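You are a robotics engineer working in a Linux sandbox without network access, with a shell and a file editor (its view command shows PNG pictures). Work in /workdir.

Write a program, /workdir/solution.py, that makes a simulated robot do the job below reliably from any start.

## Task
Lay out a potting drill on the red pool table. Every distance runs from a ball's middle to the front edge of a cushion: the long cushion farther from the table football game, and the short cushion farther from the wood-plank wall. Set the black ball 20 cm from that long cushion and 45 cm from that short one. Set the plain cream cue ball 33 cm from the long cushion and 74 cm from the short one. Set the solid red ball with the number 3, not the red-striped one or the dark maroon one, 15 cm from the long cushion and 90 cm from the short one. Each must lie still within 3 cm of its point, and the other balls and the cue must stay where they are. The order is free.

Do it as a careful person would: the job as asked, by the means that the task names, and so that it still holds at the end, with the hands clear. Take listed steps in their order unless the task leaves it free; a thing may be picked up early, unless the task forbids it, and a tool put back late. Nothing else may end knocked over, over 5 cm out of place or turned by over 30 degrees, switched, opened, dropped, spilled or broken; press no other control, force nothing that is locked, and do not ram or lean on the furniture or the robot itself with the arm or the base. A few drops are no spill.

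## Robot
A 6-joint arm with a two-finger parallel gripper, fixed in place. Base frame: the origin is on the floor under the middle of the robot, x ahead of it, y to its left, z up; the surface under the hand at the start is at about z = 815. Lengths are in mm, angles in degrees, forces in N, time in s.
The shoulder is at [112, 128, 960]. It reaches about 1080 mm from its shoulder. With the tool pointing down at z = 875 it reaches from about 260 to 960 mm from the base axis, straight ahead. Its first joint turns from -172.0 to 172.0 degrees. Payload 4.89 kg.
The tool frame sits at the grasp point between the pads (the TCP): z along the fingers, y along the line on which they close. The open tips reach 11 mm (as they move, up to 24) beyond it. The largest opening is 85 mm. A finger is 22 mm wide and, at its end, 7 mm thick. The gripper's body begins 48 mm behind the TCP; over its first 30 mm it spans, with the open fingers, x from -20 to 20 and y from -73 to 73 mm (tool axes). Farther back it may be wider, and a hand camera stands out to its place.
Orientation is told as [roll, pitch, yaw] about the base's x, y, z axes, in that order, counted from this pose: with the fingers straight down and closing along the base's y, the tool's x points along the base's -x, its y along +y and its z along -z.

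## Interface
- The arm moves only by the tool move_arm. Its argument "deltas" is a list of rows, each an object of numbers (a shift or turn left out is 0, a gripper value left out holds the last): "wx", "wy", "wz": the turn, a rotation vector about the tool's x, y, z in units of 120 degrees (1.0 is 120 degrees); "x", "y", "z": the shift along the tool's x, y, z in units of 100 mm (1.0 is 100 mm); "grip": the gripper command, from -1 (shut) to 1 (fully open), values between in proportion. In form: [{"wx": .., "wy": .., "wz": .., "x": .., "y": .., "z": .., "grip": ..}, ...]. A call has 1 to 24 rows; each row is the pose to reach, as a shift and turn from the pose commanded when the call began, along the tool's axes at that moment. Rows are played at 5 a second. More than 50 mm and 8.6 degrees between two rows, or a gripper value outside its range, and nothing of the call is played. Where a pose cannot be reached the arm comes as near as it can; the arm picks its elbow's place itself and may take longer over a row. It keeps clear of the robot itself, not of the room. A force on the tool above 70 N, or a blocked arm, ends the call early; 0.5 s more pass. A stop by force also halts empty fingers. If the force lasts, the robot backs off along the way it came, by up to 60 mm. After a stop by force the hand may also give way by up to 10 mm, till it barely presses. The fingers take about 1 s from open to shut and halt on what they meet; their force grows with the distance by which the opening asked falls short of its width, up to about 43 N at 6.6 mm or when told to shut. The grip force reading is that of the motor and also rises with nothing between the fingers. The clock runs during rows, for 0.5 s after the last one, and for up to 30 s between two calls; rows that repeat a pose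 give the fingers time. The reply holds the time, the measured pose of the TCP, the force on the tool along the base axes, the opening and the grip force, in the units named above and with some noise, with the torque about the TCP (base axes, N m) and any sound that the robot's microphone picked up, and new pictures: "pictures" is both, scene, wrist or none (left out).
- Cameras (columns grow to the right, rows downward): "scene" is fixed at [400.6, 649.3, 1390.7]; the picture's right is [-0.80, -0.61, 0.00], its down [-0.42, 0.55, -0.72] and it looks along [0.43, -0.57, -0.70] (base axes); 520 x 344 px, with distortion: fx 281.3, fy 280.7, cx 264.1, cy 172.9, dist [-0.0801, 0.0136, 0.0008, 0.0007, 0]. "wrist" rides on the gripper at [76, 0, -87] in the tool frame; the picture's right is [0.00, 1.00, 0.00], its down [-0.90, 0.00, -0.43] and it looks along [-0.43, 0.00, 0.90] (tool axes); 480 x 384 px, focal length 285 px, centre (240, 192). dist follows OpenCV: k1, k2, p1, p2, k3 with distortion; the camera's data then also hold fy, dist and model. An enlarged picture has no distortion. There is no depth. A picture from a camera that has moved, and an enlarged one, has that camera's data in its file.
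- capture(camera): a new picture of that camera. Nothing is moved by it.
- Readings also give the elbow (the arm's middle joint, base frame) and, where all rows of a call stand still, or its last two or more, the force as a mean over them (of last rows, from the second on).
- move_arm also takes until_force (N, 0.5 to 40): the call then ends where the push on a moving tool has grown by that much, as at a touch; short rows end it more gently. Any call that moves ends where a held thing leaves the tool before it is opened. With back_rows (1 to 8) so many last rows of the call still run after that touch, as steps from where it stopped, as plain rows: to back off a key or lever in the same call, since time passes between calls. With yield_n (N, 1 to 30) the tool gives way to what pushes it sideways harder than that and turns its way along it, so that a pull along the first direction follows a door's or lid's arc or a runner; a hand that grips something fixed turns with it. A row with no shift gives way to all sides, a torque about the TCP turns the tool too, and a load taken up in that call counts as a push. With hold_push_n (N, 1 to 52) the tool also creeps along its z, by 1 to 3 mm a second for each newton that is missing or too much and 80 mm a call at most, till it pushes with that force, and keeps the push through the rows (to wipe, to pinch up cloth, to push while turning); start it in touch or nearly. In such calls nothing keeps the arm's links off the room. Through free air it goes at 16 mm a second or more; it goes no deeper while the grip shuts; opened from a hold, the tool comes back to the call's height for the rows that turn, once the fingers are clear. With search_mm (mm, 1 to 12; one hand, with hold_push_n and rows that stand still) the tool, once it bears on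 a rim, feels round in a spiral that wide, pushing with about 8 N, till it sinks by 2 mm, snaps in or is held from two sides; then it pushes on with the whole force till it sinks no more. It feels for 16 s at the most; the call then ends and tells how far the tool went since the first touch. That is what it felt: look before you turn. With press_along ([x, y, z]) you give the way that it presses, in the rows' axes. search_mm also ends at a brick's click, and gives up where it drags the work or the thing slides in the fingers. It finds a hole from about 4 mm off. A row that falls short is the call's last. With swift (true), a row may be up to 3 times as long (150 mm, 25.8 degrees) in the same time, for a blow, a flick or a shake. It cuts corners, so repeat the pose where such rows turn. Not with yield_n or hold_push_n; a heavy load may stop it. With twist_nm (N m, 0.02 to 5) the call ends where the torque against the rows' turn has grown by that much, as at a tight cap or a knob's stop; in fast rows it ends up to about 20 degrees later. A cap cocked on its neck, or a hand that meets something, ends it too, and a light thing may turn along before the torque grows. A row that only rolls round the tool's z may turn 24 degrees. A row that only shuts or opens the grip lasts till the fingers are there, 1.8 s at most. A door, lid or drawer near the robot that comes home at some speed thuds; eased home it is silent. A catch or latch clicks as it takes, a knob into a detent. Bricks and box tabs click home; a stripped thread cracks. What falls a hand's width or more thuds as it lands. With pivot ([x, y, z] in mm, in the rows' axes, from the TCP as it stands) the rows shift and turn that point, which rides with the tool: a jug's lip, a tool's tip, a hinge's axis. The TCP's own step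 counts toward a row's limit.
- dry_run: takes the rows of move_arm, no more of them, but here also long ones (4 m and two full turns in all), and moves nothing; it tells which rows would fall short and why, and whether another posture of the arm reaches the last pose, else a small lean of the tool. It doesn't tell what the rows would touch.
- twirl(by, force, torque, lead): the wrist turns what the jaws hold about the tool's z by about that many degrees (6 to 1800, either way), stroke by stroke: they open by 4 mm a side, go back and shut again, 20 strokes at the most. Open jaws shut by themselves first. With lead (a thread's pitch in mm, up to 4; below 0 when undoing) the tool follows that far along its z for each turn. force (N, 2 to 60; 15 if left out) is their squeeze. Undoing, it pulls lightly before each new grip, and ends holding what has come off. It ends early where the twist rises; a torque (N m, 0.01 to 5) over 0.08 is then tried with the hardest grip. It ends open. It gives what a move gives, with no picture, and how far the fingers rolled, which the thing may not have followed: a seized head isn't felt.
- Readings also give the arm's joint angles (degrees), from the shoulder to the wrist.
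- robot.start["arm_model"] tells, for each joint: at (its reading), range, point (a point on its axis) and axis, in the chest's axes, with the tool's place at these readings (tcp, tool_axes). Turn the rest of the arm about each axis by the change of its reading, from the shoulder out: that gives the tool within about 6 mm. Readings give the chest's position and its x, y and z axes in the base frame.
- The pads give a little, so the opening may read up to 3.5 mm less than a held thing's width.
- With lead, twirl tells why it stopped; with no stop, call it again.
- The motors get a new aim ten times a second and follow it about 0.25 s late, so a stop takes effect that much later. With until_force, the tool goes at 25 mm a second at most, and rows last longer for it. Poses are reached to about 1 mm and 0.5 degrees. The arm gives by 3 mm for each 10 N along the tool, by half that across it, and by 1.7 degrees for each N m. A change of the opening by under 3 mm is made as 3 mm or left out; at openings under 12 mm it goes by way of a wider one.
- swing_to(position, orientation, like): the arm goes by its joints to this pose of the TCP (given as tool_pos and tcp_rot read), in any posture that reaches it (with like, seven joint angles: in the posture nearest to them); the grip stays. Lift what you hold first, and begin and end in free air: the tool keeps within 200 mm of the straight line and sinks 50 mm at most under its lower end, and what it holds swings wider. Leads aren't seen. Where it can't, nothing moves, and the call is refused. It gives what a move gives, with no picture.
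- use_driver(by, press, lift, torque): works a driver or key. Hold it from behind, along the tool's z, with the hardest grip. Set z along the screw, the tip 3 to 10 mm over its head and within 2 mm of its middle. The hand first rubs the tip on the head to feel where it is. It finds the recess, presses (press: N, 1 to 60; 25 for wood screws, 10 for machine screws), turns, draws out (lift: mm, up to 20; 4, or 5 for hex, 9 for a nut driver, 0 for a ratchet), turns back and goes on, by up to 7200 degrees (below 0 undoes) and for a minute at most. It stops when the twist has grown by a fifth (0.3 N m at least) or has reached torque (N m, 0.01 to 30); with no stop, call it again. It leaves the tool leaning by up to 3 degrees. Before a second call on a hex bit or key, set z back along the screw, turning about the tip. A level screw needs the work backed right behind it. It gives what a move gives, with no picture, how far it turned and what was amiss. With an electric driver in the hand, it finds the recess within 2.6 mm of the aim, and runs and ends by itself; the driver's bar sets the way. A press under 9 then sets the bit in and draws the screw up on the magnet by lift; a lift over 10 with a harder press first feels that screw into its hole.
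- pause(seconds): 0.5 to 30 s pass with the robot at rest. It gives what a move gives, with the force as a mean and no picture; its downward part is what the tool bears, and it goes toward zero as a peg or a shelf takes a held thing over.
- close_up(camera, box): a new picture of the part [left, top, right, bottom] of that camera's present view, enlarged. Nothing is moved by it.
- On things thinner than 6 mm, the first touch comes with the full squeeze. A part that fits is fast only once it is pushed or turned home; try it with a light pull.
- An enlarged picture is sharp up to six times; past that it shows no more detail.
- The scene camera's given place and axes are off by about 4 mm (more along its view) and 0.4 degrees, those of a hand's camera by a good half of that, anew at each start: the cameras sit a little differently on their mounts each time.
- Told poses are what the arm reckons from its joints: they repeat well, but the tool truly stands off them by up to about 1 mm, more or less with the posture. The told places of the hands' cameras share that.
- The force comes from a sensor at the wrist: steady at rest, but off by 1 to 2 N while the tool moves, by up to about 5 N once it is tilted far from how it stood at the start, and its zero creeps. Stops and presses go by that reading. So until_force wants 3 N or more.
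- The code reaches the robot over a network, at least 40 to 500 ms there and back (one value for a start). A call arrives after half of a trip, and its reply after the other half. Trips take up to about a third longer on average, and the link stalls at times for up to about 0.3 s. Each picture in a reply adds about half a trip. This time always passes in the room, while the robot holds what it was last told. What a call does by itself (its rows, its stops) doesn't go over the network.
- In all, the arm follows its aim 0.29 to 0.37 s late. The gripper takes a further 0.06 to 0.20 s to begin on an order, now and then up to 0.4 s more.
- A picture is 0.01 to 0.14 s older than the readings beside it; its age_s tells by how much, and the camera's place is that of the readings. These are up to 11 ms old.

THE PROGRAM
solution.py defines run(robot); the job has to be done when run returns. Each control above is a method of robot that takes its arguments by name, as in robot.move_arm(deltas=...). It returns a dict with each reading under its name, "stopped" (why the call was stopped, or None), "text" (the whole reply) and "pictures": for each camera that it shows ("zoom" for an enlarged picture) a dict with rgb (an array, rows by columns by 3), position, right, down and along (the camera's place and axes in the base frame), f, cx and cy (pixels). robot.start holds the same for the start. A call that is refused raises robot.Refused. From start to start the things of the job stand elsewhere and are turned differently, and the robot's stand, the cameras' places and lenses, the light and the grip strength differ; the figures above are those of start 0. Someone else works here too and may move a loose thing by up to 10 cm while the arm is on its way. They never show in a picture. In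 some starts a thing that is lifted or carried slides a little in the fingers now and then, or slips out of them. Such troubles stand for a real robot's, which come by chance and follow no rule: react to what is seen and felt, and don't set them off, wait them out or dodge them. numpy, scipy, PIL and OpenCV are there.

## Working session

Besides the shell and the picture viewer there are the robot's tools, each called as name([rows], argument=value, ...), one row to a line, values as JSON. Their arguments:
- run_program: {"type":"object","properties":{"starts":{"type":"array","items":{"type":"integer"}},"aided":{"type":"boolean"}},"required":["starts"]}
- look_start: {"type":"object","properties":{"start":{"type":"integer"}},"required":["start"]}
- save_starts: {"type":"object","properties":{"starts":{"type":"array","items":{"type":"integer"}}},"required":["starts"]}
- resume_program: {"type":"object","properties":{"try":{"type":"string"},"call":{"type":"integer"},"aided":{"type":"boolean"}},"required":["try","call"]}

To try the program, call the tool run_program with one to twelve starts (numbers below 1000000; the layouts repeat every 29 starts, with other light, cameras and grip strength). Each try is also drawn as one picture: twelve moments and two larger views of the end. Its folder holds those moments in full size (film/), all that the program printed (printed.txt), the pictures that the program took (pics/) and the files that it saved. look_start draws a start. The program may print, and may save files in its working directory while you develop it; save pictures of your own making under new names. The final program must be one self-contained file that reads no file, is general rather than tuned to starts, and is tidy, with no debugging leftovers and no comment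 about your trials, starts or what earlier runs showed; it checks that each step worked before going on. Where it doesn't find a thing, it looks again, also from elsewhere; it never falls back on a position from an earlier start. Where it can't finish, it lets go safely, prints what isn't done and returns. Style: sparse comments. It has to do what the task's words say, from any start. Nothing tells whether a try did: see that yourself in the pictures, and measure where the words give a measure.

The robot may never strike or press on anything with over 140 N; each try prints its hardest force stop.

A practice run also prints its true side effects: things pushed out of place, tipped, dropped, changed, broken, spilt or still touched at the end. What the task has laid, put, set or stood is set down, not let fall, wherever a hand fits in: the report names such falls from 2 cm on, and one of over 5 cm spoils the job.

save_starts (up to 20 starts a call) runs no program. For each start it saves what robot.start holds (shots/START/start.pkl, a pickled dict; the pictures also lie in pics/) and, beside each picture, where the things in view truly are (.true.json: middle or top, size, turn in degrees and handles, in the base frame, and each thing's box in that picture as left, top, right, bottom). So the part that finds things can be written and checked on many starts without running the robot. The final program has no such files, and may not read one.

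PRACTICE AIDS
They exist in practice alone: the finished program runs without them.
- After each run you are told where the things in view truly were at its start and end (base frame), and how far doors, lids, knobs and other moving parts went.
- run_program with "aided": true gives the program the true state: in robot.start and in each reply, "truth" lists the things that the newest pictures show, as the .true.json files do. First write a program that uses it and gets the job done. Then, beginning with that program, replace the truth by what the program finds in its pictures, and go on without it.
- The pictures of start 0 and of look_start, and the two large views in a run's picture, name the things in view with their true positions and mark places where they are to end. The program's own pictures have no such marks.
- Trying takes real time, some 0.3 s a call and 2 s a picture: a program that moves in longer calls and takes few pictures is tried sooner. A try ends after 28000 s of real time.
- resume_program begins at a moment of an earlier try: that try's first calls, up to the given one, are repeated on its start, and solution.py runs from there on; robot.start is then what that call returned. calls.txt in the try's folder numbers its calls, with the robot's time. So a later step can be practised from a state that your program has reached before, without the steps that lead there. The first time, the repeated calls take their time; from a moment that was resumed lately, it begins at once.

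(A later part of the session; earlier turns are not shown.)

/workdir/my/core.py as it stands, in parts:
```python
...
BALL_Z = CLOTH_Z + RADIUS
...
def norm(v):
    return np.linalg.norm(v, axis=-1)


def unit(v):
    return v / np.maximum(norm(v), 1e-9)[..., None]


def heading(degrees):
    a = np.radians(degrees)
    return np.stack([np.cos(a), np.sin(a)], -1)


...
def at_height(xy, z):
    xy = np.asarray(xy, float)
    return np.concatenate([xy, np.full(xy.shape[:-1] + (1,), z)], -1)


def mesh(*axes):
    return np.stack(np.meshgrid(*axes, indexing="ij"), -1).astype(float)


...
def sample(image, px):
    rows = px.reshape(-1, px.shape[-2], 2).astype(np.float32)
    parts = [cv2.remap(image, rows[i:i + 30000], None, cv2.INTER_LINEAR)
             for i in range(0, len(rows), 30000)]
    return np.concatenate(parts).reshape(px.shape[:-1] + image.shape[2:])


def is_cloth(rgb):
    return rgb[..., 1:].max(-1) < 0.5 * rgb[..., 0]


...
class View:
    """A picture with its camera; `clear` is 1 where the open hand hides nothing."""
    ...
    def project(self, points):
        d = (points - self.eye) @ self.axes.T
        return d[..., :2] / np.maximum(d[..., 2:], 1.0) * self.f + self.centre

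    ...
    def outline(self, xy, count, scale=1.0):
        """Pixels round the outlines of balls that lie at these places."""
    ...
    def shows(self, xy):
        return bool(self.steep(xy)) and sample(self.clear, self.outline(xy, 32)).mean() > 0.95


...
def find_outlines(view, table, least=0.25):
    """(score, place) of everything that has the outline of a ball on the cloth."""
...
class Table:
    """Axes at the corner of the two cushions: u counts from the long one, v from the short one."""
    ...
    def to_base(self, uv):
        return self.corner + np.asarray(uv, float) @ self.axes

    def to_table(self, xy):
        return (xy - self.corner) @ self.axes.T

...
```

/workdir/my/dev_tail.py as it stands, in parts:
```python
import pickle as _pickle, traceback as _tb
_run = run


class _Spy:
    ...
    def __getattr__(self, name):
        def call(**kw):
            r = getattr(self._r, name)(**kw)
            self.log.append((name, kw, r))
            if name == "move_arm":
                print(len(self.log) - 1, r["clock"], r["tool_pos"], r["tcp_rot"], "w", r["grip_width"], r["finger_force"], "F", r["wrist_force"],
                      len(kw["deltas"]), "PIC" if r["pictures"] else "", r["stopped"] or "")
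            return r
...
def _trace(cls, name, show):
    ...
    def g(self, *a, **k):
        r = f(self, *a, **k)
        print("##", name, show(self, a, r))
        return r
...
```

run_program(starts=[2,4,6,9,10,12,13,19,23,26,130,245], aided=true)

```text
start 2: the program ran to its end; ended at 43 s after 35 calls; force stops 0; side effects: none; picture: runs/007_start2/film.png
truly, at the start (base frame, mm): number eight ball middle [687.0, -158.0, 844.0], turned -15.0 degrees; pool table top [955.0, -534.0, 815.0], turned 180.0 degrees; cue ball middle [820.0, -490.0, 844.0], turned 180.0 degrees; number three ball middle [895.0, 185.0, 844.0], turned -133.0 degrees
truly, at the end (base frame, mm): number eight ball middle [687.0, -158.0, 844.0], turned -15.0 degrees; pool table top [955.0, -534.0, 815.0], turned 180.0 degrees; cue ball middle [820.0, -490.0, 844.0], turned 180.0 degrees; number three ball middle [895.0, 185.0, 844.0], turned -133.0 degrees
2 3.6 [716.3, -40.1, 1127.1] [-0.1, 0.2, -18.4] w 85.1 0.0 F [0.0, 0.2, -0.4] 12 PIC 
4 7.3 [717.9, 296.7, 1126.6] [-0.2, -0.2, 17.0] w 85.1 0.0 F [-0.6, 0.3, -0.2] 10 PIC 
8 10.8 [875.6, 229.8, 1150.4] [0.1, -16.0, 35.3] w 85.1 0.0 F [0.3, -0.3, -1.3] 6 PIC 
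12 14.6 [856.0, -20.6, 1150.8] [0.2, -16.2, -12.3] w 85.1 0.1 F [0.2, 0.2, -0.7] 8 PIC 
16 18.2 [913.9, 92.9, 1060.0] [0.0, -15.7, 25.9] w 85.1 0.1 F [0.4, -0.4, -0.7] 7 PIC 
18 20.9 [895.0, 185.0, 943.5] [0.0, 0.0, 23.9] w 85.1 0.1 F [-0.4, -0.2, 0.8] 6 PIC 
21 23.4 [940.0, 178.9, 943.4] [-0.1, -7.9, 22.8] w 85.1 0.0 F [-0.3, 0.1, 0.1] 3 PIC 
24 26.3 [941.5, 76.7, 941.6] [-0.2, -8.4, 43.7] w 85.1 0.2 F [-0.2, 0.4, -0.7] 5 PIC 
28 31.0 [984.7, 0.3, 939.4] [-0.2, -15.8, -28.5] w 85.1 0.1 F [0.6, 0.1, -0.2] 12 PIC 
31 35.7 [804.9, -483.3, 941.3] [0.2, -8.2, -24.4] w 85.1 0.1 F [0.2, 1.0, 0.1] 14 PIC 
33 39.3 [686.1, -157.6, 944.6] [0.0, 0.3, -1.5] w 85.1 0.2 F [-0.5, -0.1, 0.6] 10 PIC 
35 42.6 [717.3, -386.2, 1126.3] [0.1, -0.1, -28.3] w 85.1 0.0 F [-0.9, 0.2, -0.2] 9 PIC

start 4: the program ran to its end; ended at 39 s after 35 calls; force stops 0; side effects: none; picture: runs/007_start4/film.png
truly, at the start (base frame, mm): number eight ball middle [634.0, -59.0, 844.0], turned -106.0 degrees; pool table top [955.0, -484.0, 815.0], turned 180.0 degrees; cue ball middle [820.0, -440.0, 844.0], turned 180.0 degrees; number three ball middle [895.0, 235.0, 844.0], turned -133.0 degrees
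truly, at the end (base frame, mm): number eight ball middle [634.0, -59.0, 844.0], turned -106.0 degrees; pool table top [955.0, -484.0, 815.0], turned 180.0 degrees; cue ball middle [820.0, -440.0, 844.0], turned 180.0 degrees; number three ball middle [895.0, 235.0, 844.0], turned -133.0 degrees
2 3.2 [715.9, 9.9, 1126.5] [0.1, -0.1, -16.2] w 85.1 0.0 F [-0.1, -0.2, 0.1] 11 PIC 
4 6.4 [717.2, 344.7, 1125.7] [0.1, -0.1, 21.8] w 85.1 0.1 F [-0.2, 0.0, 0.7] 10 PIC 
8 9.3 [866.1, 297.3, 1151.2] [-0.1, -15.6, 26.4] w 85.1 0.1 F [0.6, 0.4, 0.6] 6 PIC 
12 12.8 [852.7, -10.1, 1150.5] [0.2, -16.3, 6.2] w 85.1 0.1 F [0.3, 0.5, 0.6] 9 PIC 
16 16.0 [913.3, 146.3, 1059.2] [-0.3, -15.9, 21.6] w 85.1 0.1 F [0.8, 0.3, 0.4] 7 PIC 
18 18.6 [894.8, 235.3, 943.6] [0.2, 0.1, 49.8] w 85.1 0.0 F [-0.1, -0.4, 0.2] 7 PIC 
22 21.3 [928.8, 219.2, 941.1] [0.2, -16.3, 33.6] w 85.1 0.1 F [0.2, 0.4, 1.1] 5 PIC 
25 24.6 [939.0, 139.6, 942.5] [-0.4, -7.9, -16.9] w 85.1 0.0 F [0.2, 0.0, 0.2] 9 PIC 
29 28.3 [988.6, 20.3, 939.0] [-0.1, -16.0, 41.2] w 85.1 0.0 F [0.2, 0.4, 0.6] 10 PIC 
31 32.3 [818.7, -440.5, 942.2] [0.2, -0.2, 2.2] w 85.1 0.0 F [0.2, -0.3, 0.5] 14 PIC 
33 35.9 [633.6, -58.5, 943.4] [0.0, 0.1, 30.6] w 85.1 0.1 F [0.3, -0.4, 0.5] 12 PIC 
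35 39.1 [718.2, -337.5, 1125.7] [0.2, 0.0, -24.9] w 85.1 0.0 F [-0.3, -0.1, -0.4] 10 PIC

start 6: the program ran to its end; ended at 33 s after 29 calls; force stops 0; side effects: none; picture: runs/007_start6/film.png
truly, at the start (base frame, mm): number eight ball middle [595.0, -87.0, 844.0], turned -63.0 degrees; pool table top [905.0, -534.0, 815.0], turned 180.0 degrees; cue ball middle [770.0, -490.0, 844.0], turned 180.0 degrees; number three ball middle [845.0, 185.0, 844.0], turned -133.0 degrees
truly, at the end (base frame, mm): number eight ball middle [595.0, -87.0, 844.0], turned -63.0 degrees; pool table top [905.0, -534.0, 815.0], turned 180.0 degrees; cue ball middle [770.0, -490.0, 844.0], turned 180.0 degrees; number three ball middle [845.0, 185.0, 844.0], turned -133.0 degrees
2 2.8 [665.1, -51.6, 1126.3] [0.1, 0.3, 9.7] w 85.1 0.1 F [0.2, 0.2, 0.6] 10 PIC 
4 5.7 [663.7, 298.9, 1126.7] [-0.2, -0.1, 12.5] w 85.1 0.1 F [-0.2, -0.2, 0.1] 10 PIC 
8 8.3 [827.0, 230.1, 1150.8] [-0.1, -16.0, 35.6] w 85.1 0.1 F [0.0, 0.2, 1.2] 7 PIC 
11 11.1 [861.4, -26.9, 1137.2] [0.3, -8.1, -16.9] w 85.1 0.1 F [0.3, 0.6, 0.4] 9 PIC 
14 13.6 [896.3, 123.4, 1047.2] [0.0, -7.8, 0.5] w 85.1 0.1 F [-0.2, 0.0, 0.5] 7 PIC 
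16 15.5 [844.9, 184.9, 943.5] [-0.3, -0.2, 15.4] w 85.1 0.1 F [0.4, -0.4, 0.2] 5 PIC 
18 17.8 [902.2, 184.3, 943.5] [0.1, -0.1, 50.0] w 85.1 0.1 F [0.0, -0.1, 0.2] 7 PIC 
20 20.5 [902.6, 86.3, 942.9] [0.2, 0.2, -1.5] w 85.1 0.1 F [0.3, 0.4, 0.3] 9 PIC 
23 23.0 [948.2, -4.7, 943.4] [-0.1, -8.2, -38.9] w 85.1 0.1 F [-0.2, 0.1, 0.2] 7 PIC 
25 26.8 [770.1, -490.1, 942.6] [-0.1, -0.2, -44.7] w 85.1 0.0 F [0.4, 0.3, 0.2] 14 PIC 
27 30.2 [596.3, -85.8, 946.2] [0.3, -0.2, 18.4] w 85.1 0.0 F [0.4, 0.1, 0.2] 12 PIC 
29 33.3 [668.8, -385.9, 1127.0] [-0.4, 0.3, -30.1] w 85.1 0.1 F [0.3, 0.3, 0.1] 11 PIC

start 9: the program ran to its end; ended at 36 s after 34 calls; force stops 0; side effects: none; picture: runs/007_start9/film.png
truly, at the start (base frame, mm): number eight ball middle [642.0, -155.0, 844.0], turned -27.0 degrees; pool table top [955.0, -484.0, 815.0], turned 180.0 degrees; cue ball middle [820.0, -440.0, 844.0], turned 180.0 degrees; number three ball middle [895.0, 235.0, 844.0], turned -133.0 degrees
truly, at the end (base frame, mm): number eight ball middle [642.0, -155.0, 844.0], turned -27.0 degrees; pool table top [955.0, -484.0, 815.0], turned 180.0 degrees; cue ball middle [820.0, -440.0, 844.0], turned 180.0 degrees; number three ball middle [895.0, 235.0, 844.0], turned -133.0 degrees
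2 2.4 [715.1, 2.5, 1126.2] [0.1, 0.1, 0.9] w 85.1 0.1 F [-0.9, -0.1, -0.2] 7 PIC 
4 5.5 [714.2, 347.4, 1126.4] [-0.3, -0.2, 14.8] w 85.1 0.0 F [-0.3, -0.1, -0.1] 10 PIC 
8 8.5 [876.1, 281.9, 1149.7] [0.2, -15.9, 34.9] w 85.1 0.0 F [-0.3, 0.0, -0.4] 6 PIC 
12 11.9 [854.0, 9.8, 1151.0] [0.0, -15.9, -3.5] w 85.1 0.0 F [0.2, 0.4, 0.2] 9 PIC 
16 15.0 [906.2, 176.4, 1060.6] [0.3, -16.1, -2.1] w 85.1 0.0 F [0.9, 0.1, 0.0] 7 PIC 
18 17.2 [894.7, 234.9, 943.6] [-0.2, -0.2, 13.2] w 85.1 0.1 F [-0.2, 0.0, -0.1] 5 PIC 
21 19.9 [941.8, 226.0, 942.6] [0.0, -7.9, 40.9] w 85.1 0.1 F [-0.2, -0.1, -1.0] 6 PIC 
24 22.3 [941.8, 125.5, 942.5] [-0.1, -8.0, 43.9] w 85.1 0.1 F [0.1, 0.1, -0.3] 5 PIC 
28 25.2 [983.3, 29.8, 939.1] [0.1, -15.8, 14.8] w 85.1 0.1 F [0.3, 0.2, 0.2] 6 PIC 
30 29.2 [820.3, -439.6, 943.8] [-0.1, -0.2, -35.9] w 85.1 0.0 F [-0.1, -0.1, 0.2] 14 PIC 
32 32.4 [641.8, -154.9, 944.1] [0.3, 0.0, 10.4] w 85.1 0.1 F [0.0, 0.0, -0.3] 10 PIC 
34 35.4 [717.5, -337.2, 1126.8] [-0.1, -0.1, -25.2] w 85.1 0.0 F [0.1, 0.7, -0.5] 9 PIC

start 10: the program ran to its end; ended at 38 s after 30 calls; force stops 0; side effects: none; picture: runs/007_start10/film.png
truly, at the start (base frame, mm): number eight ball middle [568.0, -106.0, 844.0], turned -45.0 degrees; pool table top [905.0, -434.0, 815.0], turned 180.0 degrees; cue ball middle [770.0, -390.0, 844.0], turned 180.0 degrees; number three ball middle [845.0, 285.0, 844.0], turned -133.0 degrees
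truly, at the end (base frame, mm): number eight ball middle [568.0, -106.0, 844.0], turned -45.0 degrees; pool table top [905.0, -434.0, 815.0], turned 180.0 degrees; cue ball middle [770.0, -390.0, 844.0], turned 180.0 degrees
2 2.9 [666.2, 45.2, 1126.5] [0.1, 0.1, 19.3] w 85.1 0.0 F [-0.9, 0.1, -0.6] 9 PIC 
4 6.3 [666.0, 392.6, 1126.3] [-0.3, -0.2, 28.0] w 85.1 0.1 F [0.0, 0.5, -0.5] 10 PIC 
8 9.5 [810.3, 361.8, 1149.7] [0.1, -15.8, 19.6] w 85.1 0.1 F [-0.9, -0.6, -0.5] 6 PIC 
11 13.1 [863.6, 26.4, 1138.2] [-0.1, -8.0, 22.4] w 85.1 0.0 F [-0.8, -0.3, -0.7] 10 PIC 
14 16.2 [896.1, 224.2, 1047.9] [0.1, -7.8, -0.9] w 85.1 0.1 F [-0.3, -0.2, -0.2] 7 PIC 
16 18.7 [845.8, 285.4, 943.4] [0.1, -0.4, 15.0] w 85.1 0.0 F [0.0, -0.6, -0.8] 5 PIC 
19 21.9 [893.3, 273.7, 942.4] [0.1, -8.0, 50.2] w 85.1 0.0 F [-0.2, -0.3, -0.5] 7 PIC 
21 24.2 [901.9, 185.9, 943.6] [0.0, 0.4, 43.9] w 85.1 0.1 F [0.4, -0.3, -0.6] 5 PIC 
24 26.8 [949.5, 77.3, 942.9] [-0.2, -8.2, 45.4] w 85.1 0.1 F [-0.1, -0.2, -1.2] 5 PIC 
26 31.1 [768.5, -389.9, 943.3] [-0.1, 0.1, 15.5] w 85.1 0.0 F [0.7, 0.4, -0.7] 14 PIC 
28 34.5 [568.9, -105.7, 944.9] [0.4, 0.0, -12.0] w 85.1 0.0 F [0.6, -0.7, -0.6] 10 PIC 
30 37.7 [666.6, -287.3, 1126.5] [-0.2, 0.0, -23.4] w 85.1 0.0 F [0.2, 0.4, -0.7] 9 PIC

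start 12: the program ran to its end; ended at 34 s after 35 calls; force stops 0; side effects: none; picture: runs/007_start12/film.png
truly, at the start (base frame, mm): number eight ball middle [645.0, -66.0, 844.0], turned 180.0 degrees; pool table top [955.0, -534.0, 815.0], turned 180.0 degrees; cue ball middle [820.0, -490.0, 844.0], turned 180.0 degrees; number three ball middle [895.0, 185.0, 844.0], turned -133.0 degrees
truly, at the end (base frame, mm): number eight ball middle [645.0, -66.0, 844.0], turned 180.0 degrees; pool table top [955.0, -534.0, 815.0], turned 180.0 degrees; cue ball middle [820.0, -490.0, 844.0], turned 180.0 degrees; number three ball middle [895.0, 185.0, 844.0], turned -133.0 degrees
2 2.1 [715.4, -41.7, 1126.3] [0.0, -0.1, -13.6] w 85.1 0.0 F [-0.1, -0.4, -0.1] 6 PIC 
4 5.2 [720.7, 288.2, 1126.3] [-0.1, 0.0, 39.9] w 85.1 0.0 F [0.1, -0.5, -0.4] 10 PIC 
8 8.1 [852.1, 297.8, 1150.9] [0.2, -15.8, 2.5] w 85.1 0.1 F [-0.3, 0.4, -0.3] 8 PIC 
12 11.5 [854.3, -33.2, 1151.0] [-0.1, -16.2, -6.4] w 85.1 0.1 F [0.3, 0.5, -0.8] 10 PIC 
16 14.3 [907.0, 123.8, 1061.2] [0.2, -15.8, -0.8] w 85.1 0.1 F [-0.2, -0.2, -0.6] 7 PIC 
18 16.6 [895.3, 185.3, 943.4] [-0.1, 0.2, 14.5] w 85.1 0.0 F [0.2, -0.2, 0.1] 6 PIC 
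21 18.4 [938.7, 178.1, 942.1] [-0.2, -8.1, 25.1] w 85.1 0.0 F [-0.3, 0.4, -0.3] 3 PIC 
24 20.6 [940.2, 79.1, 942.6] [0.1, -8.2, 32.3] w 85.1 0.0 F [0.1, 1.1, -0.3] 5 PIC 
28 23.0 [986.7, -30.1, 939.7] [0.0, -16.0, 36.6] w 85.1 0.2 F [-0.2, 1.0, -0.6] 5 PIC 
31 27.0 [807.1, -485.3, 943.1] [-0.2, -7.8, -19.0] w 85.1 0.0 F [-0.1, 0.3, -0.2] 14 PIC 
33 30.7 [646.9, -65.1, 943.9] [0.2, 0.0, -48.3] w 85.1 0.1 F [0.6, -0.2, 0.0] 13 PIC 
35 34.0 [717.1, -385.6, 1126.7] [-0.2, 0.1, -28.3] w 85.1 0.1 F [0.0, 0.3, -0.6] 11 PIC

start 13: the program ran to its end; ended at 50 s after 37 calls; force stops 0; side effects: none; picture: runs/007_start13/film.png
truly, at the start (base frame, mm): number eight ball middle [566.0, -108.0, 844.0], turned 73.0 degrees; pool table top [955.0, -434.0, 815.0], turned 180.0 degrees; cue ball middle [820.0, -390.0, 844.0], turned 180.0 degrees; number three ball middle [895.0, 285.0, 844.0], turned -133.0 degrees
truly, at the end (base frame, mm): number eight ball middle [566.0, -108.0, 844.0], turned 73.0 degrees; pool table top [955.0, -434.0, 815.0], turned 180.0 degrees; cue ball middle [820.0, -390.0, 844.0], turned 180.0 degrees; number three ball middle [895.0, 285.0, 844.0], turned -133.0 degrees
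2 3.4 [714.5, 49.5, 1126.4] [0.1, -0.2, 8.6] w 85.1 0.0 F [-0.2, -0.2, 0.4] 10 PIC 
4 7.3 [715.6, 395.3, 1125.5] [-0.1, 0.3, 21.0] w 85.1 0.1 F [0.0, -0.7, 0.2] 10 PIC 
9 12.2 [784.7, 382.4, 1165.6] [0.3, -23.9, 6.1] w 85.1 0.0 F [-0.1, -0.6, 0.6] 6 PIC 
13 17.1 [856.5, 81.7, 1151.3] [-0.2, -16.2, -13.3] w 85.1 0.0 F [0.0, -0.2, -0.3] 10 PIC 
17 21.6 [916.8, 185.8, 1061.6] [-0.1, -15.9, 31.7] w 85.1 0.0 F [0.1, -0.1, -0.1] 8 PIC 
20 25.2 [887.5, 273.5, 942.4] [0.1, -8.2, 58.1] w 85.1 0.1 F [0.3, -0.6, 0.1] 6 PIC 
24 29.2 [931.4, 266.3, 939.8] [-0.1, -16.0, 43.6] w 85.1 0.1 F [0.0, -0.6, -0.4] 5 PIC 
27 33.6 [940.2, 190.1, 942.3] [0.0, -7.8, -16.3] w 85.1 0.1 F [0.0, 0.2, 0.3] 10 PIC 
31 37.5 [980.9, 89.8, 940.1] [0.1, -16.2, -6.4] w 85.1 0.0 F [0.5, -0.2, 0.3] 5 PIC 
33 42.2 [820.5, -390.0, 944.0] [-0.2, 0.0, 10.3] w 85.1 0.0 F [0.0, -0.4, 0.0] 14 PIC 
35 46.3 [567.6, -107.1, 944.6] [0.2, 0.1, -30.9] w 85.1 0.1 F [0.8, -1.3, 0.0] 11 PIC 
37 50.0 [716.0, -289.1, 1125.8] [-0.1, 0.3, -22.1] w 85.1 0.1 F [-0.3, -0.4, -0.3] 9 PIC

start 19: the program ran to its end; ended at 39 s after 29 calls; force stops 0; side effects: none; picture: runs/007_start19/film.png
truly, at the start (base frame, mm): number eight ball middle [534.0, -126.0, 844.0], turned 107.0 degrees; pool table top [905.0, -484.0, 815.0], turned 180.0 degrees; cue ball middle [770.0, -440.0, 844.0], turned 180.0 degrees; number three ball middle [845.0, 235.0, 844.0], turned -133.0 degrees; number six ball middle [873.0, 186.0, 844.0], turned -68.0 degrees; number eleven ball middle [902.0, 235.0, 844.0], turned 89.0 degrees
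truly, at the end (base frame, mm): number eight ball middle [534.0, -126.0, 844.0], turned 107.0 degrees; pool table top [905.0, -484.0, 815.0], turned 180.0 degrees; cue ball middle [770.0, -440.0, 844.0], turned 180.0 degrees
2 3.0 [665.3, 1.5, 1126.8] [-0.1, 0.2, 4.2] w 85.1 0.0 F [-0.2, 0.6, -0.1] 9 PIC 
4 6.5 [665.2, 346.9, 1126.7] [-0.2, -0.2, 15.5] w 85.1 0.0 F [-0.3, -0.2, 0.3] 10 PIC 
8 9.9 [804.5, 332.7, 1150.8] [0.3, -16.0, 9.7] w 85.1 0.2 F [-1.0, -0.1, 0.4] 6 PIC 
11 13.8 [860.6, 25.4, 1138.4] [0.1, -8.0, -19.4] w 85.1 0.1 F [0.2, 0.0, 0.1] 10 PIC 
14 16.9 [896.5, 168.5, 1047.4] [-0.2, -8.2, 9.2] w 85.1 0.0 F [-0.2, -0.5, 0.1] 6 PIC 
16 19.6 [844.7, 234.6, 944.0] [0.3, -0.1, 33.3] w 85.1 0.2 F [0.1, 0.2, 0.8] 6 PIC 
18 21.8 [901.9, 235.0, 943.5] [0.1, 0.3, 29.6] w 85.1 0.1 F [0.4, -0.3, 0.3] 3 PIC 
20 24.2 [901.7, 135.8, 943.5] [-0.3, -0.1, 22.8] w 85.1 0.1 F [-0.6, 0.0, -0.3] 5 PIC 
23 27.4 [945.0, 39.7, 942.3] [0.2, -8.2, -13.1] w 85.1 0.1 F [-0.4, 0.0, 0.4] 7 PIC 
25 31.7 [768.6, -439.3, 945.8] [0.2, 0.4, 13.6] w 85.1 0.0 F [-0.8, -0.1, 0.3] 14 PIC 
27 35.3 [534.5, -125.4, 941.5] [-0.3, -0.1, -9.5] w 85.1 0.1 F [-0.2, -0.7, 0.0] 11 PIC 
29 38.8 [667.3, -337.4, 1126.2] [0.1, -0.2, -26.8] w 85.1 0.2 F [-0.2, 0.1, 0.0] 10 PIC

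start 23: the program ran to its end; ended at 50 s after 37 calls; force stops 0; side effects: none; picture: runs/007_start23/film.png
truly, at the start (base frame, mm): number eight ball middle [609.0, -37.0, 844.0], turned -48.0 degrees; pool table top [955.0, -434.0, 815.0], turned 180.0 degrees; cue ball middle [820.0, -390.0, 844.0], turned 180.0 degrees; number three ball middle [895.0, 285.0, 844.0], turned -133.0 degrees
truly, at the end (base frame, mm): number eight ball middle [609.0, -37.0, 844.0], turned -48.0 degrees; pool table top [955.0, -434.0, 815.0], turned 180.0 degrees; cue ball middle [820.0, -390.0, 844.0], turned 180.0 degrees; number three ball middle [895.0, 285.0, 844.0], turned -133.0 degrees
2 3.1 [714.7, 50.1, 1126.3] [0.1, -0.1, 8.3] w 85.0 0.0 F [-0.3, -0.5, 0.5] 9 PIC 
4 6.9 [715.8, 395.8, 1125.7] [-0.1, 0.0, 18.3] w 85.0 0.0 F [0.1, -0.9, 0.4] 10 PIC 
9 11.2 [824.7, 282.1, 1164.8] [-0.1, -23.6, 38.0] w 85.0 0.2 F [-0.7, -0.4, 0.4] 6 PIC 
13 15.8 [861.7, 6.0, 1149.2] [0.2, -16.4, 22.1] w 85.0 0.0 F [-0.4, -1.1, 0.7] 9 PIC 
17 19.8 [911.2, 196.1, 1060.4] [0.1, -16.0, 22.1] w 85.0 0.0 F [0.0, -1.4, 0.7] 7 PIC 
20 23.6 [880.9, 289.2, 943.0] [-0.1, -8.0, -17.9] w 85.0 0.1 F [-0.2, -0.3, 0.3] 8 PIC 
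24 28.3 [931.0, 267.7, 939.1] [-0.1, -15.8, 38.1] w 85.0 0.1 F [-0.4, -1.0, 0.1] 10 PIC 
27 31.6 [942.4, 174.8, 942.4] [0.2, -8.0, 50.7] w 85.0 0.2 F [-0.4, -0.5, 0.8] 5 PIC 
31 37.0 [986.9, 104.5, 939.7] [0.1, -16.0, -37.3] w 85.0 0.1 F [-0.2, -0.5, -0.1] 14 PIC 
33 41.6 [821.4, -390.8, 944.4] [0.0, 0.1, -5.8] w 85.0 0.2 F [0.1, -0.1, 0.1] 14 PIC 
35 45.9 [610.2, -36.3, 942.3] [-0.2, -0.1, -5.3] w 85.0 0.1 F [0.0, -0.1, 0.6] 12 PIC 
37 49.6 [717.1, -289.3, 1125.2] [0.2, 0.0, -21.8] w 85.0 0.0 F [0.3, 0.1, 0.3] 10 PIC

start 26: the program ran to its end; ended at 42 s after 43 calls; force stops 0; side effects: none; picture: runs/007_start26/film.png
truly, at the start (base frame, mm): number eight ball middle [727.0, -117.0, 844.0], turned -83.0 degrees; pool table top [1005.0, -534.0, 815.0], turned 180.0 degrees; cue ball middle [870.0, -490.0, 844.0], turned 180.0 degrees; number three ball middle [945.0, 185.0, 844.0], turned -133.0 degrees; number six ball middle [973.0, 135.0, 844.0], turned -68.0 degrees
truly, at the end (base frame, mm): number eight ball middle [727.0, -117.0, 844.0], turned -83.0 degrees; pool table top [1005.0, -534.0, 815.0], turned 180.0 degrees; cue ball middle [870.0, -490.0, 844.0], turned 180.0 degrees; number three ball middle [945.0, 185.0, 844.0], turned -133.0 degrees
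2 2.7 [765.5, -42.7, 1126.2] [0.3, 0.0, -9.4] w 85.2 0.0 F [-0.5, 0.3, -0.6] 8 PIC 
4 6.1 [765.8, 296.0, 1124.9] [-0.3, 0.2, 17.8] w 85.2 0.1 F [0.6, -1.4, -0.2] 10 PIC 
9 9.4 [833.4, 313.3, 1165.5] [0.0, -24.1, -2.5] w 85.2 0.0 F [0.8, -0.8, -1.7] 6 PIC 
13 13.4 [909.3, -4.5, 1149.6] [0.1, -15.9, -20.5] w 85.2 0.1 F [0.9, 1.1, -1.4] 10 PIC 
17 16.5 [957.8, 132.3, 1061.1] [-0.3, -16.1, -7.0] w 85.2 0.0 F [0.5, -0.5, -1.2] 6 PIC 
20 19.3 [932.5, 191.5, 942.8] [0.1, -7.9, -26.1] w 85.2 0.1 F [0.6, 0.0, -0.7] 6 PIC 
25 22.5 [962.8, 197.8, 935.7] [0.2, -24.0, -18.7] w 85.2 0.0 F [0.8, -0.1, -1.7] 5 PIC 
29 25.8 [975.9, 77.6, 939.3] [0.0, -16.0, 17.1] w 85.2 0.1 F [1.3, 0.3, -1.7] 7 PIC 
34 29.2 [1018.5, -7.9, 934.5] [0.1, -24.0, -7.1] w 85.2 0.1 F [1.4, 0.1, -1.3] 6 PIC 
38 34.0 [843.9, -481.1, 941.5] [0.0, -16.0, -18.5] w 85.2 0.1 F [1.6, 1.1, -0.6] 14 PIC 
40 37.6 [727.3, -116.7, 942.5] [-0.1, 0.2, 21.8] w 85.2 0.1 F [0.7, -0.2, -0.3] 11 PIC 
43 41.2 [725.6, -365.6, 1137.8] [0.2, -8.0, -26.8] w 85.2 0.1 F [1.1, 0.1, -0.5] 10 PIC

start 130: the program ran to its end; ended at 38 s after 29 calls; force stops 0; side effects: none; picture: runs/007_start130/film.png
truly, at the start (base frame, mm): number eight ball middle [545.0, -99.0, 844.0], turned 21.0 degrees; pool table top [905.0, -534.0, 815.0], turned 180.0 degrees; cue ball middle [770.0, -490.0, 844.0], turned 180.0 degrees; number three ball middle [845.0, 185.0, 844.0], turned -133.0 degrees
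truly, at the end (base frame, mm): number eight ball middle [545.0, -99.0, 844.0], turned 21.0 degrees; pool table top [905.0, -534.0, 815.0], turned 180.0 degrees; cue ball middle [770.0, -490.0, 844.0], turned 180.0 degrees; number three ball middle [845.0, 185.0, 844.0], turned -133.0 degrees
2 3.2 [665.5, -48.3, 1126.5] [0.1, 0.0, 5.3] w 85.2 0.1 F [-0.5, -0.2, 0.1] 11 PIC 
4 6.5 [667.7, 289.8, 1126.3] [-0.1, 0.1, 33.3] w 85.2 0.1 F [0.3, -0.5, 0.1] 10 PIC 
8 9.3 [805.9, 274.4, 1151.3] [0.1, -16.1, 12.8] w 85.2 0.1 F [0.0, 0.5, -0.1] 6 PIC 
11 12.6 [863.3, -24.1, 1138.0] [0.1, -7.9, -19.3] w 85.2 0.1 F [-0.1, 0.7, 0.2] 9 PIC 
14 15.6 [900.1, 108.6, 1047.7] [-0.2, -7.8, 27.0] w 85.2 0.0 F [0.2, 0.2, 0.1] 8 PIC 
16 18.1 [845.4, 185.5, 943.0] [-0.1, -0.2, 33.1] w 85.2 0.1 F [0.3, -0.2, 0.4] 6 PIC 
18 20.3 [901.4, 184.8, 943.8] [-0.1, 0.1, 9.9] w 85.2 0.1 F [-0.6, -0.1, 0.3] 5 PIC 
20 23.1 [902.3, 85.5, 942.7] [0.3, 0.3, -31.7] w 85.2 0.1 F [0.1, 0.2, 0.3] 8 PIC 
23 26.2 [945.3, -15.4, 943.1] [-0.2, -8.1, 12.6] w 85.2 0.0 F [0.3, 0.4, -0.4] 8 PIC 
25 30.3 [770.5, -490.5, 944.0] [0.1, 0.0, -1.5] w 85.2 0.1 F [0.0, 0.5, 0.2] 14 PIC 
27 34.1 [545.2, -99.3, 942.9] [-0.1, 0.2, 12.8] w 85.2 0.1 F [0.1, -0.3, -0.1] 13 PIC 
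29 37.6 [668.5, -384.6, 1126.5] [0.1, 0.2, -29.7] w 85.2 0.0 F [-0.3, 0.0, -0.2] 11 PIC

start 245: the program ran to its end; ended at 35 s after 37 calls; force stops 0; side effects: none; picture: runs/007_start245/film.png
truly, at the start (base frame, mm): number eight ball middle [566.0, -108.0, 844.0], turned 73.0 degrees; pool table top [955.0, -434.0, 815.0], turned 180.0 degrees; cue ball middle [820.0, -390.0, 844.0], turned 180.0 degrees; number three ball middle [895.0, 285.0, 844.0], turned -133.0 degrees
truly, at the end (base frame, mm): number eight ball middle [566.0, -108.0, 844.0], turned 73.0 degrees; pool table top [955.0, -434.0, 815.0], turned 180.0 degrees; cue ball middle [820.0, -390.0, 844.0], turned 180.0 degrees; number three ball middle [895.0, 285.0, 844.0], turned -133.0 degrees
2 3.2 [715.0, 49.8, 1126.1] [0.1, 0.0, 8.7] w 85.0 0.1 F [-0.1, -0.3, -0.4] 12 PIC 
4 6.2 [715.6, 394.5, 1125.5] [0.0, 0.2, 21.0] w 85.0 0.1 F [-0.3, -0.1, 0.2] 10 PIC 
9 8.9 [785.0, 382.5, 1166.5] [0.0, -24.3, 6.2] w 85.0 0.0 F [0.4, -0.5, -0.2] 6 PIC 
13 12.2 [854.9, 81.7, 1149.9] [-0.1, -15.8, -13.3] w 85.0 0.1 F [0.7, -0.1, 0.1] 10 PIC 
17 15.1 [917.6, 185.8, 1061.2] [-0.3, -16.0, 31.9] w 85.0 0.1 F [-0.1, -0.2, 0.7] 8 PIC 
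20 17.4 [887.7, 274.3, 943.2] [0.2, -8.1, 57.7] w 85.0 0.0 F [0.3, -0.8, 0.3] 6 PIC 
24 19.7 [932.1, 265.7, 939.5] [0.0, -16.0, 43.7] w 85.0 0.2 F [0.8, 0.0, 0.4] 5 PIC 
27 22.8 [939.2, 190.4, 942.3] [-0.1, -8.1, -16.3] w 85.0 0.1 F [0.4, 0.0, -0.2] 10 PIC 
31 25.1 [982.1, 89.6, 939.2] [0.2, -15.9, -6.4] w 85.0 0.0 F [0.5, 0.5, 0.3] 5 PIC 
33 28.9 [819.9, -390.3, 943.6] [-0.1, -0.1, 10.3] w 85.0 0.2 F [0.0, 0.1, 0.2] 14 PIC 
35 32.1 [566.7, -107.1, 943.8] [-0.1, 0.2, -30.9] w 85.0 0.1 F [0.9, -0.4, -0.1] 11 PIC 
37 34.9 [715.6, -289.6, 1127.0] [0.2, 0.0, -22.1] w 85.0 0.1 F [0.5, 0.2, 0.2] 9 PIC
```

```bash
cd /workdir; python3 - <<'EOF'
s=open('my/dev_tail.py').read()
s=s.replace('_run = run\n','_run = run\n_out = open("trace.txt", "w")\n')
s=s.replace('''r["stopped"] or "")''','''r["stopped"] or "", file=_out, flush=True)''')
s=s.replace('print("##", name, show(self, a, r))','print("##", name, show(self, a, r), file=_out, flush=True)')
open('my/dev_tail.py','w').write(s)
EOF
cat > my/feat.py <<'EOF'
import pickle,sys,glob,collections
sys.path.insert(0,'my')
from core import *
RACK={}
L=pickle.load(open('runs/004_start0/log.pkl','rb'))
for n,r in L[:6]:
    for t in r['truth']:
        if 'centre' in t and t['name'].split()[-2] not in('cue','eight','three'): RACK[t['name'].split()[-2]]=Table((408,453),0).to_table(np.array(t['centre'][:2]))
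def truth_table(r):
    T={t['name']:t for t in r['truth']}
    c=np.array(T['cue ball']['centre'][:2])+(408-770,453+490); return Table(c,0)
def disc(view,xy):
    scales=np.sqrt(np.linspace(0.02,0.85,14))
    px=view.outline(np.tile(xy,(len(scales),1)),48,scales)
    cloth=view.smooth[is_cloth(view.smooth)&(view.clear>0)]
    return sample(view.smooth,px),np.percentile(cloth,70,axis=0)
if __name__=='__main__':
  for f in sys.argv[1:]:
    out=[]
    L=pickle.load(open(f+'/log.pkl','rb'))
    tb=truth_table(L[0][2])
    seenposes=set()
    for i,(n,kw,r) in enumerate(L):
        if 'wrist' not in r.get('pictures',{}): continue
        key=tuple(np.round(np.array(r['tool_pos'])/15))+tuple(np.round(np.array(r['tcp_rot'])/5))
        if key in seenposes: continue
        seenposes.add(key)
        v=View(r,'wrist')
        for s,xy in find_outlines(v,tb):
            t=[t for t in r['truth'] if 'centre' in t and norm(np.array(t['centre'][:2])-xy)<20]
            name=t[0]['name'].split()[-2] if t else next((k for k,uv in RACK.items() if norm(tb.to_base(uv)-xy)<20),'?')
            u=v.project(at_height(xy,BALL_Z)); o=v.outline(xy,8); rad=np.abs(o-u).max()*1.3
            crop=cv2.resize(cv2.getRectSubPix(r['pictures']['wrist']['rgb'],(int(2*rad),int(2*rad)),tuple(map(float,u))),(80,80))
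            col,cloth=disc(v,xy)
            out.append(dict(run=f,i=i,name=name,score=s,uv=tb.to_table(xy),whole=v.shows(xy),h=v.eye[2]-BALL_Z,col=col,cloth=cloth,crop=crop,slope=norm(xy-v.eye[:2])/(v.eye[2]-BALL_Z),err=(xy-t[0]['centre'][:2]) if t else None))
    pickle.dump(out,open(f+'/feat.pkl','wb'))
EOF
(python3 my/feat.py runs/006_start1 runs/007_start{2,4,6,9,10,12} & python3 my/feat.py runs/006_start8 runs/007_start{13,19,23,26,130,245}; wait)
cat > my/cls.py <<'EOF'
import pickle,sys,glob,numpy as np,cv2,collections
sys.path.insert(0,'my')
from core import *
A=[o for f in glob.glob('runs/*/feat.pkl') for o in pickle.load(open(f,'rb'))]
print('false circles',sorted([(round(float(o['score']),2),o['uv'].round().tolist()) for o in A if o['name']=='?'])[-12:])
O=[o for o in A if o['whole'] and o['score']>0.4 and o['h']>120]
scales=np.sqrt(np.linspace(0.02,0.85,14))
N=np.dstack([scales[:,None,None]*heading(np.arange(48)*7.5),np.tile(np.sqrt(1-scales**2)[:,None],48)]).reshape(-1,3)
AX=unit(mesh(np.linspace(-1,1,21),np.linspace(-1,1,21),np.linspace(0,1,11)).reshape(-1,3))
SPOT=np.abs(AX@N.T)>np.cos(np.radians(29))
def feats(o):
    c=o['col']/o['cloth'][0]
    r,g,b=c.reshape(-1,3).T
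    ri,gi,bi=np.median(c[:8].reshape(-1,3),0)
    cream=(r>0.35)&(g>0.5*r)&(g<r)&(b>0.45*g)&(b<0.9*g)
    red=(g<0.4*r)&(b<0.4*r)
    pale=(g>0.5*r)
    return dict(top=max(ri,gi,bi),rg=ri-gi,bg=bi-gi,g_r=gi/ri,b_g=bi/gi,cream=cream[:48*12].mean(),red=red.mean(),stray=(pale.sum()-(SPOT@pale.astype(float)).max())/len(pale),
       vivid=np.percentile((r-g),70),stray2=((~red).sum()-(SPOT@(~red).astype(float)).max())/len(pale))
if __name__=='__main__':
  by=collections.defaultdict(list)
  for o in O: by[o['name']].append(feats(o))
  keys=list(by['cue'][0])
  print(' '*14+''.join(f'{k:>13}' for k in keys))
  for n,F in by.items():
    print(f'{n:9}{len(F):4} '+''.join(f'{min(f[k] for f in F):7.2f}{max(f[k] for f in F):6.2f}' for k in keys))
  for n in('three','eight','cue'):
    print(n,'scores',np.percentile([o['score'] for o in A if o['name']==n and o['whole']],[0,2,10,50]).round(2))
EOF
python3 my/cls.py
```

```text
false circles [(0.31, [382.0, 454.0]), (0.31, [465.0, 604.0]), (0.32, [416.0, 534.0]), (0.32, [465.0, 606.0]), (0.32, [868.0, 535.0]), (0.34, [337.0, 381.0]), (0.34, [340.0, 385.0]), (0.34, [374.0, 415.0]), (0.34, [851.0, 541.0]), (0.37, [868.0, 532.0]), (0.38, [871.0, 536.0]), (0.41, [863.0, 527.0])]
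                        top           rg           bg          g_r          b_g        cream          red        stray        vivid       stray2
twelve     85    0.25  0.85   0.09  0.28  -0.17  0.18   0.45  0.77   0.72  1.96   0.25  0.52   0.00  0.12   0.31  0.49   0.12  0.30   0.60  0.71
fifteen    74    0.46  1.20   0.16  0.42  -0.32 -0.01   0.33  0.78   0.61  0.97   0.27  0.81   0.14  0.57   0.19  0.52   0.23  0.47   0.25  0.58
seven      76    0.34  0.74   0.20  0.53  -0.08 -0.01   0.26  0.49   0.74  0.94   0.08  0.31   0.31  0.78   0.06  0.26   0.22  0.53   0.12  0.47
three      98    0.73  1.33   0.59  1.07  -0.09 -0.03   0.15  0.28   0.53  0.82   0.00  0.17   0.74  0.97   0.00  0.05   0.63  1.06   0.00  0.09
five       58    0.86  1.38   0.47  0.77  -0.42 -0.25   0.40  0.52   0.25  0.38   0.16  0.38   0.05  0.50   0.07  0.40   0.51  0.74   0.27  0.67
six        92    0.32  0.61  -0.40 -0.16  -0.33 -0.14   1.81  3.21   0.41  0.59   0.00  0.10   0.00  0.10   0.59  0.71  -0.24 -0.03   0.62  0.71
eleven     68    0.70  1.31   0.53  1.04  -0.12 -0.03   0.17  0.42   0.60  0.84   0.15  0.46   0.45  0.71   0.12  0.23   0.56  1.04   0.15  0.29
thirteen   40    0.97  1.38   0.45  0.65  -0.39 -0.22   0.50  0.61   0.47  0.59   0.54  0.80   0.00  0.05   0.48  0.67   0.43  0.68   0.69  0.71
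one        66    0.94  1.31   0.30  0.49  -0.74 -0.45   0.58  0.71   0.05  0.35   0.17  0.36   0.00  0.06   0.50  0.71   0.33  0.46   0.65  0.71
fourteen   48    0.30  0.65  -0.41 -0.15  -0.34 -0.14   1.93  3.00   0.43  0.61   0.10  0.26   0.00  0.02   0.67  0.71  -0.14  0.06   0.70  0.71
four       42    0.23  0.45   0.07  0.21   0.08  0.18   0.46  0.67   1.51  1.94   0.00  0.12   0.00  0.09   0.27  0.52   0.09  0.23   0.62  0.71
cue        59    0.77  1.19   0.07  0.35  -0.36 -0.18   0.64  0.93   0.57  0.67   0.87  1.00   0.00  0.00   0.56  0.71   0.21  0.41   0.71  0.71
eight      48    0.16  0.25   0.03  0.08  -0.04 -0.00   0.68  0.85   0.80  0.96   0.03  0.21   0.20  0.32   0.32  0.42   0.11  0.20   0.39  0.52
nine       40    1.05  1.36   0.30  0.50  -0.63 -0.38   0.61  0.75   0.11  0.54   0.22  0.74   0.00  0.01   0.62  0.71   0.31  0.49   0.71  0.71
ten        18    0.44  1.03  -0.08  0.22  -0.21  0.21   0.78  1.28   0.74  1.58   0.19  0.56   0.00  0.01   0.69  0.71   0.09  0.21   0.71  0.71
two        11    0.44  0.62  -0.08 -0.02   0.18  0.27   1.07  1.44   1.69  1.99   0.01  0.05   0.00  0.01   0.68  0.70  -0.01  0.05   0.71  0.71
three scores [0.38 0.44 0.53 0.69]
eight scores [0.58 0.6  0.72 0.78]
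cue scores [0.8  0.85 0.9  0.97]
```

```bash
cd /workdir; cat > my/cls2.py <<'EOF'
exec(open('my/cls.py').read().split('def feats')[0])
O+= [dict(o,name='cloth') for o in A if o['name']=='?' and o['whole'] and o['uv'][0]<700 and np.median(o['col'][...,1]/o['col'][...,0])<0.35]
def feats(o):
    cl=o['cloth']
    c=o['col']/cl[0]
    r,g,b=c.reshape(-1,3).T+1e-3
    ri,gi,bi=np.median(c[:8].reshape(-1,3),0)
    pale=(g>0.5*r)
    cream=(g>0.44*r)&(g<r)&(b>0.48*g)&(b<0.95*g)&(r>0.55*np.percentile(r,80))
    return dict(pure_g=np.percentile(g/r,20)/(cl[1]/cl[0]),pure_b=np.percentile(b/r,20)/(cl[2]/cl[0]),pure=np.percentile((g+b)/r,20)/((cl[1]+cl[2])/cl[0]),
       cream14=cream.mean(),cream12=cream[:48*12].mean(),cream10=cream[:480].mean(),clg=cl[1]/cl[0],clr=cl[0]/255,r80=np.percentile(r,80))
by=collections.defaultdict(list)
for o in O: by[o['name']].append(feats(o))
keys=list(by['cue'][0])
print(' '*14+''.join(f'{k:>13}' for k in keys))
for n,F in by.items():
    print(f'{n:9}{len(F):4} '+''.join(f'{min(f[k] for f in F):7.2f}{max(f[k] for f in F):6.2f}' for k in keys))
EOF
python3 my/cls2.py
```

```text
false circles [(0.31, [382.0, 454.0]), (0.31, [465.0, 604.0]), (0.32, [416.0, 534.0]), (0.32, [465.0, 606.0]), (0.32, [868.0, 535.0]), (0.34, [337.0, 381.0]), (0.34, [340.0, 385.0]), (0.34, [374.0, 415.0]), (0.34, [851.0, 541.0]), (0.37, [868.0, 532.0]), (0.38, [871.0, 536.0]), (0.41, [863.0, 527.0])]
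                     pure_g       pure_b         pure      cream14      cream12      cream10          clg          clr          r80
twelve     85    0.93  1.74   1.84  3.21   1.72  2.64   0.31  0.54   0.27  0.56   0.20  0.56   0.25  0.29   0.58  0.98   0.69  1.21
fifteen    74    0.66  1.86   0.53  1.85   0.62  1.97   0.34  0.78   0.29  0.84   0.25  0.88   0.25  0.28   0.63  0.99   0.74  1.31
seven      76    0.65  1.24   0.57  1.17   0.61  1.23   0.11  0.44   0.10  0.47   0.08  0.53   0.24  0.29   0.58  0.95   0.48  0.85
three      98    0.36  0.56   0.12  0.38   0.26  0.47   0.00  0.20   0.00  0.21   0.00  0.21   0.24  0.29   0.58  0.99   0.86  1.37
five       58    1.20  1.68   0.32  0.66   0.84  1.23   0.17  0.37   0.15  0.35   0.14  0.34   0.24  0.29   0.58  0.88   1.13  1.42
six        92    2.78  6.47   1.61  4.00   2.46  5.41   0.00  0.13   0.00  0.14   0.00  0.13   0.24  0.29   0.58  0.95   0.21  0.48
eleven     68    0.52  0.80   0.29  0.73   0.42  0.78   0.10  0.40   0.07  0.42   0.04  0.46   0.24  0.28   0.58  0.91   0.88  1.37
thirteen   40    1.69  2.09   0.89  1.46   1.35  1.83   0.47  0.76   0.45  0.76   0.42  0.76   0.25  0.29   0.58  0.95   1.04  1.50
one        66    1.98  2.24   0.04  0.45   1.20  1.46   0.15  0.31   0.14  0.30   0.13  0.33   0.25  0.29   0.58  0.95   1.05  1.40
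fourteen   48    2.89  3.94   2.39  3.48   2.71  3.73   0.16  0.31   0.11  0.28   0.06  0.28   0.24  0.29   0.58  0.90   0.44  1.08
four       42    1.45  1.86   2.81  4.36   2.37  3.12   0.01  0.16   0.00  0.14   0.00  0.13   0.24  0.28   0.58  0.90   0.33  0.62
cue        59    1.91  2.55   1.48  2.12   1.73  2.36   0.90  1.00   0.89  1.00   0.89  1.00   0.25  0.29   0.70  0.98   0.93  1.20
eight      48    0.94  1.47   0.97  1.55   0.96  1.46   0.19  0.46   0.20  0.52   0.17  0.59   0.25  0.28   0.64  0.99   0.28  0.58
nine       40    2.09  2.36   0.18  1.23   1.28  1.91   0.22  0.63   0.18  0.63   0.14  0.65   0.24  0.29   0.58  0.91   1.10  1.48
ten        18    2.65  2.93   2.36  3.04   2.67  2.91   0.27  0.50   0.22  0.51   0.17  0.52   0.25  0.29   0.63  0.84   0.83  1.35
two        11    3.24  3.51   4.86  6.26   3.93  4.45   0.04  0.09   0.02  0.06   0.00  0.05   0.25  0.28   0.64  0.82   0.36  0.50
cloth      54    0.84  1.05   0.79  1.16   0.82  1.10   0.00  0.00   0.00  0.00   0.00  0.00   0.25  0.28   0.68  0.99   0.68  1.13
```

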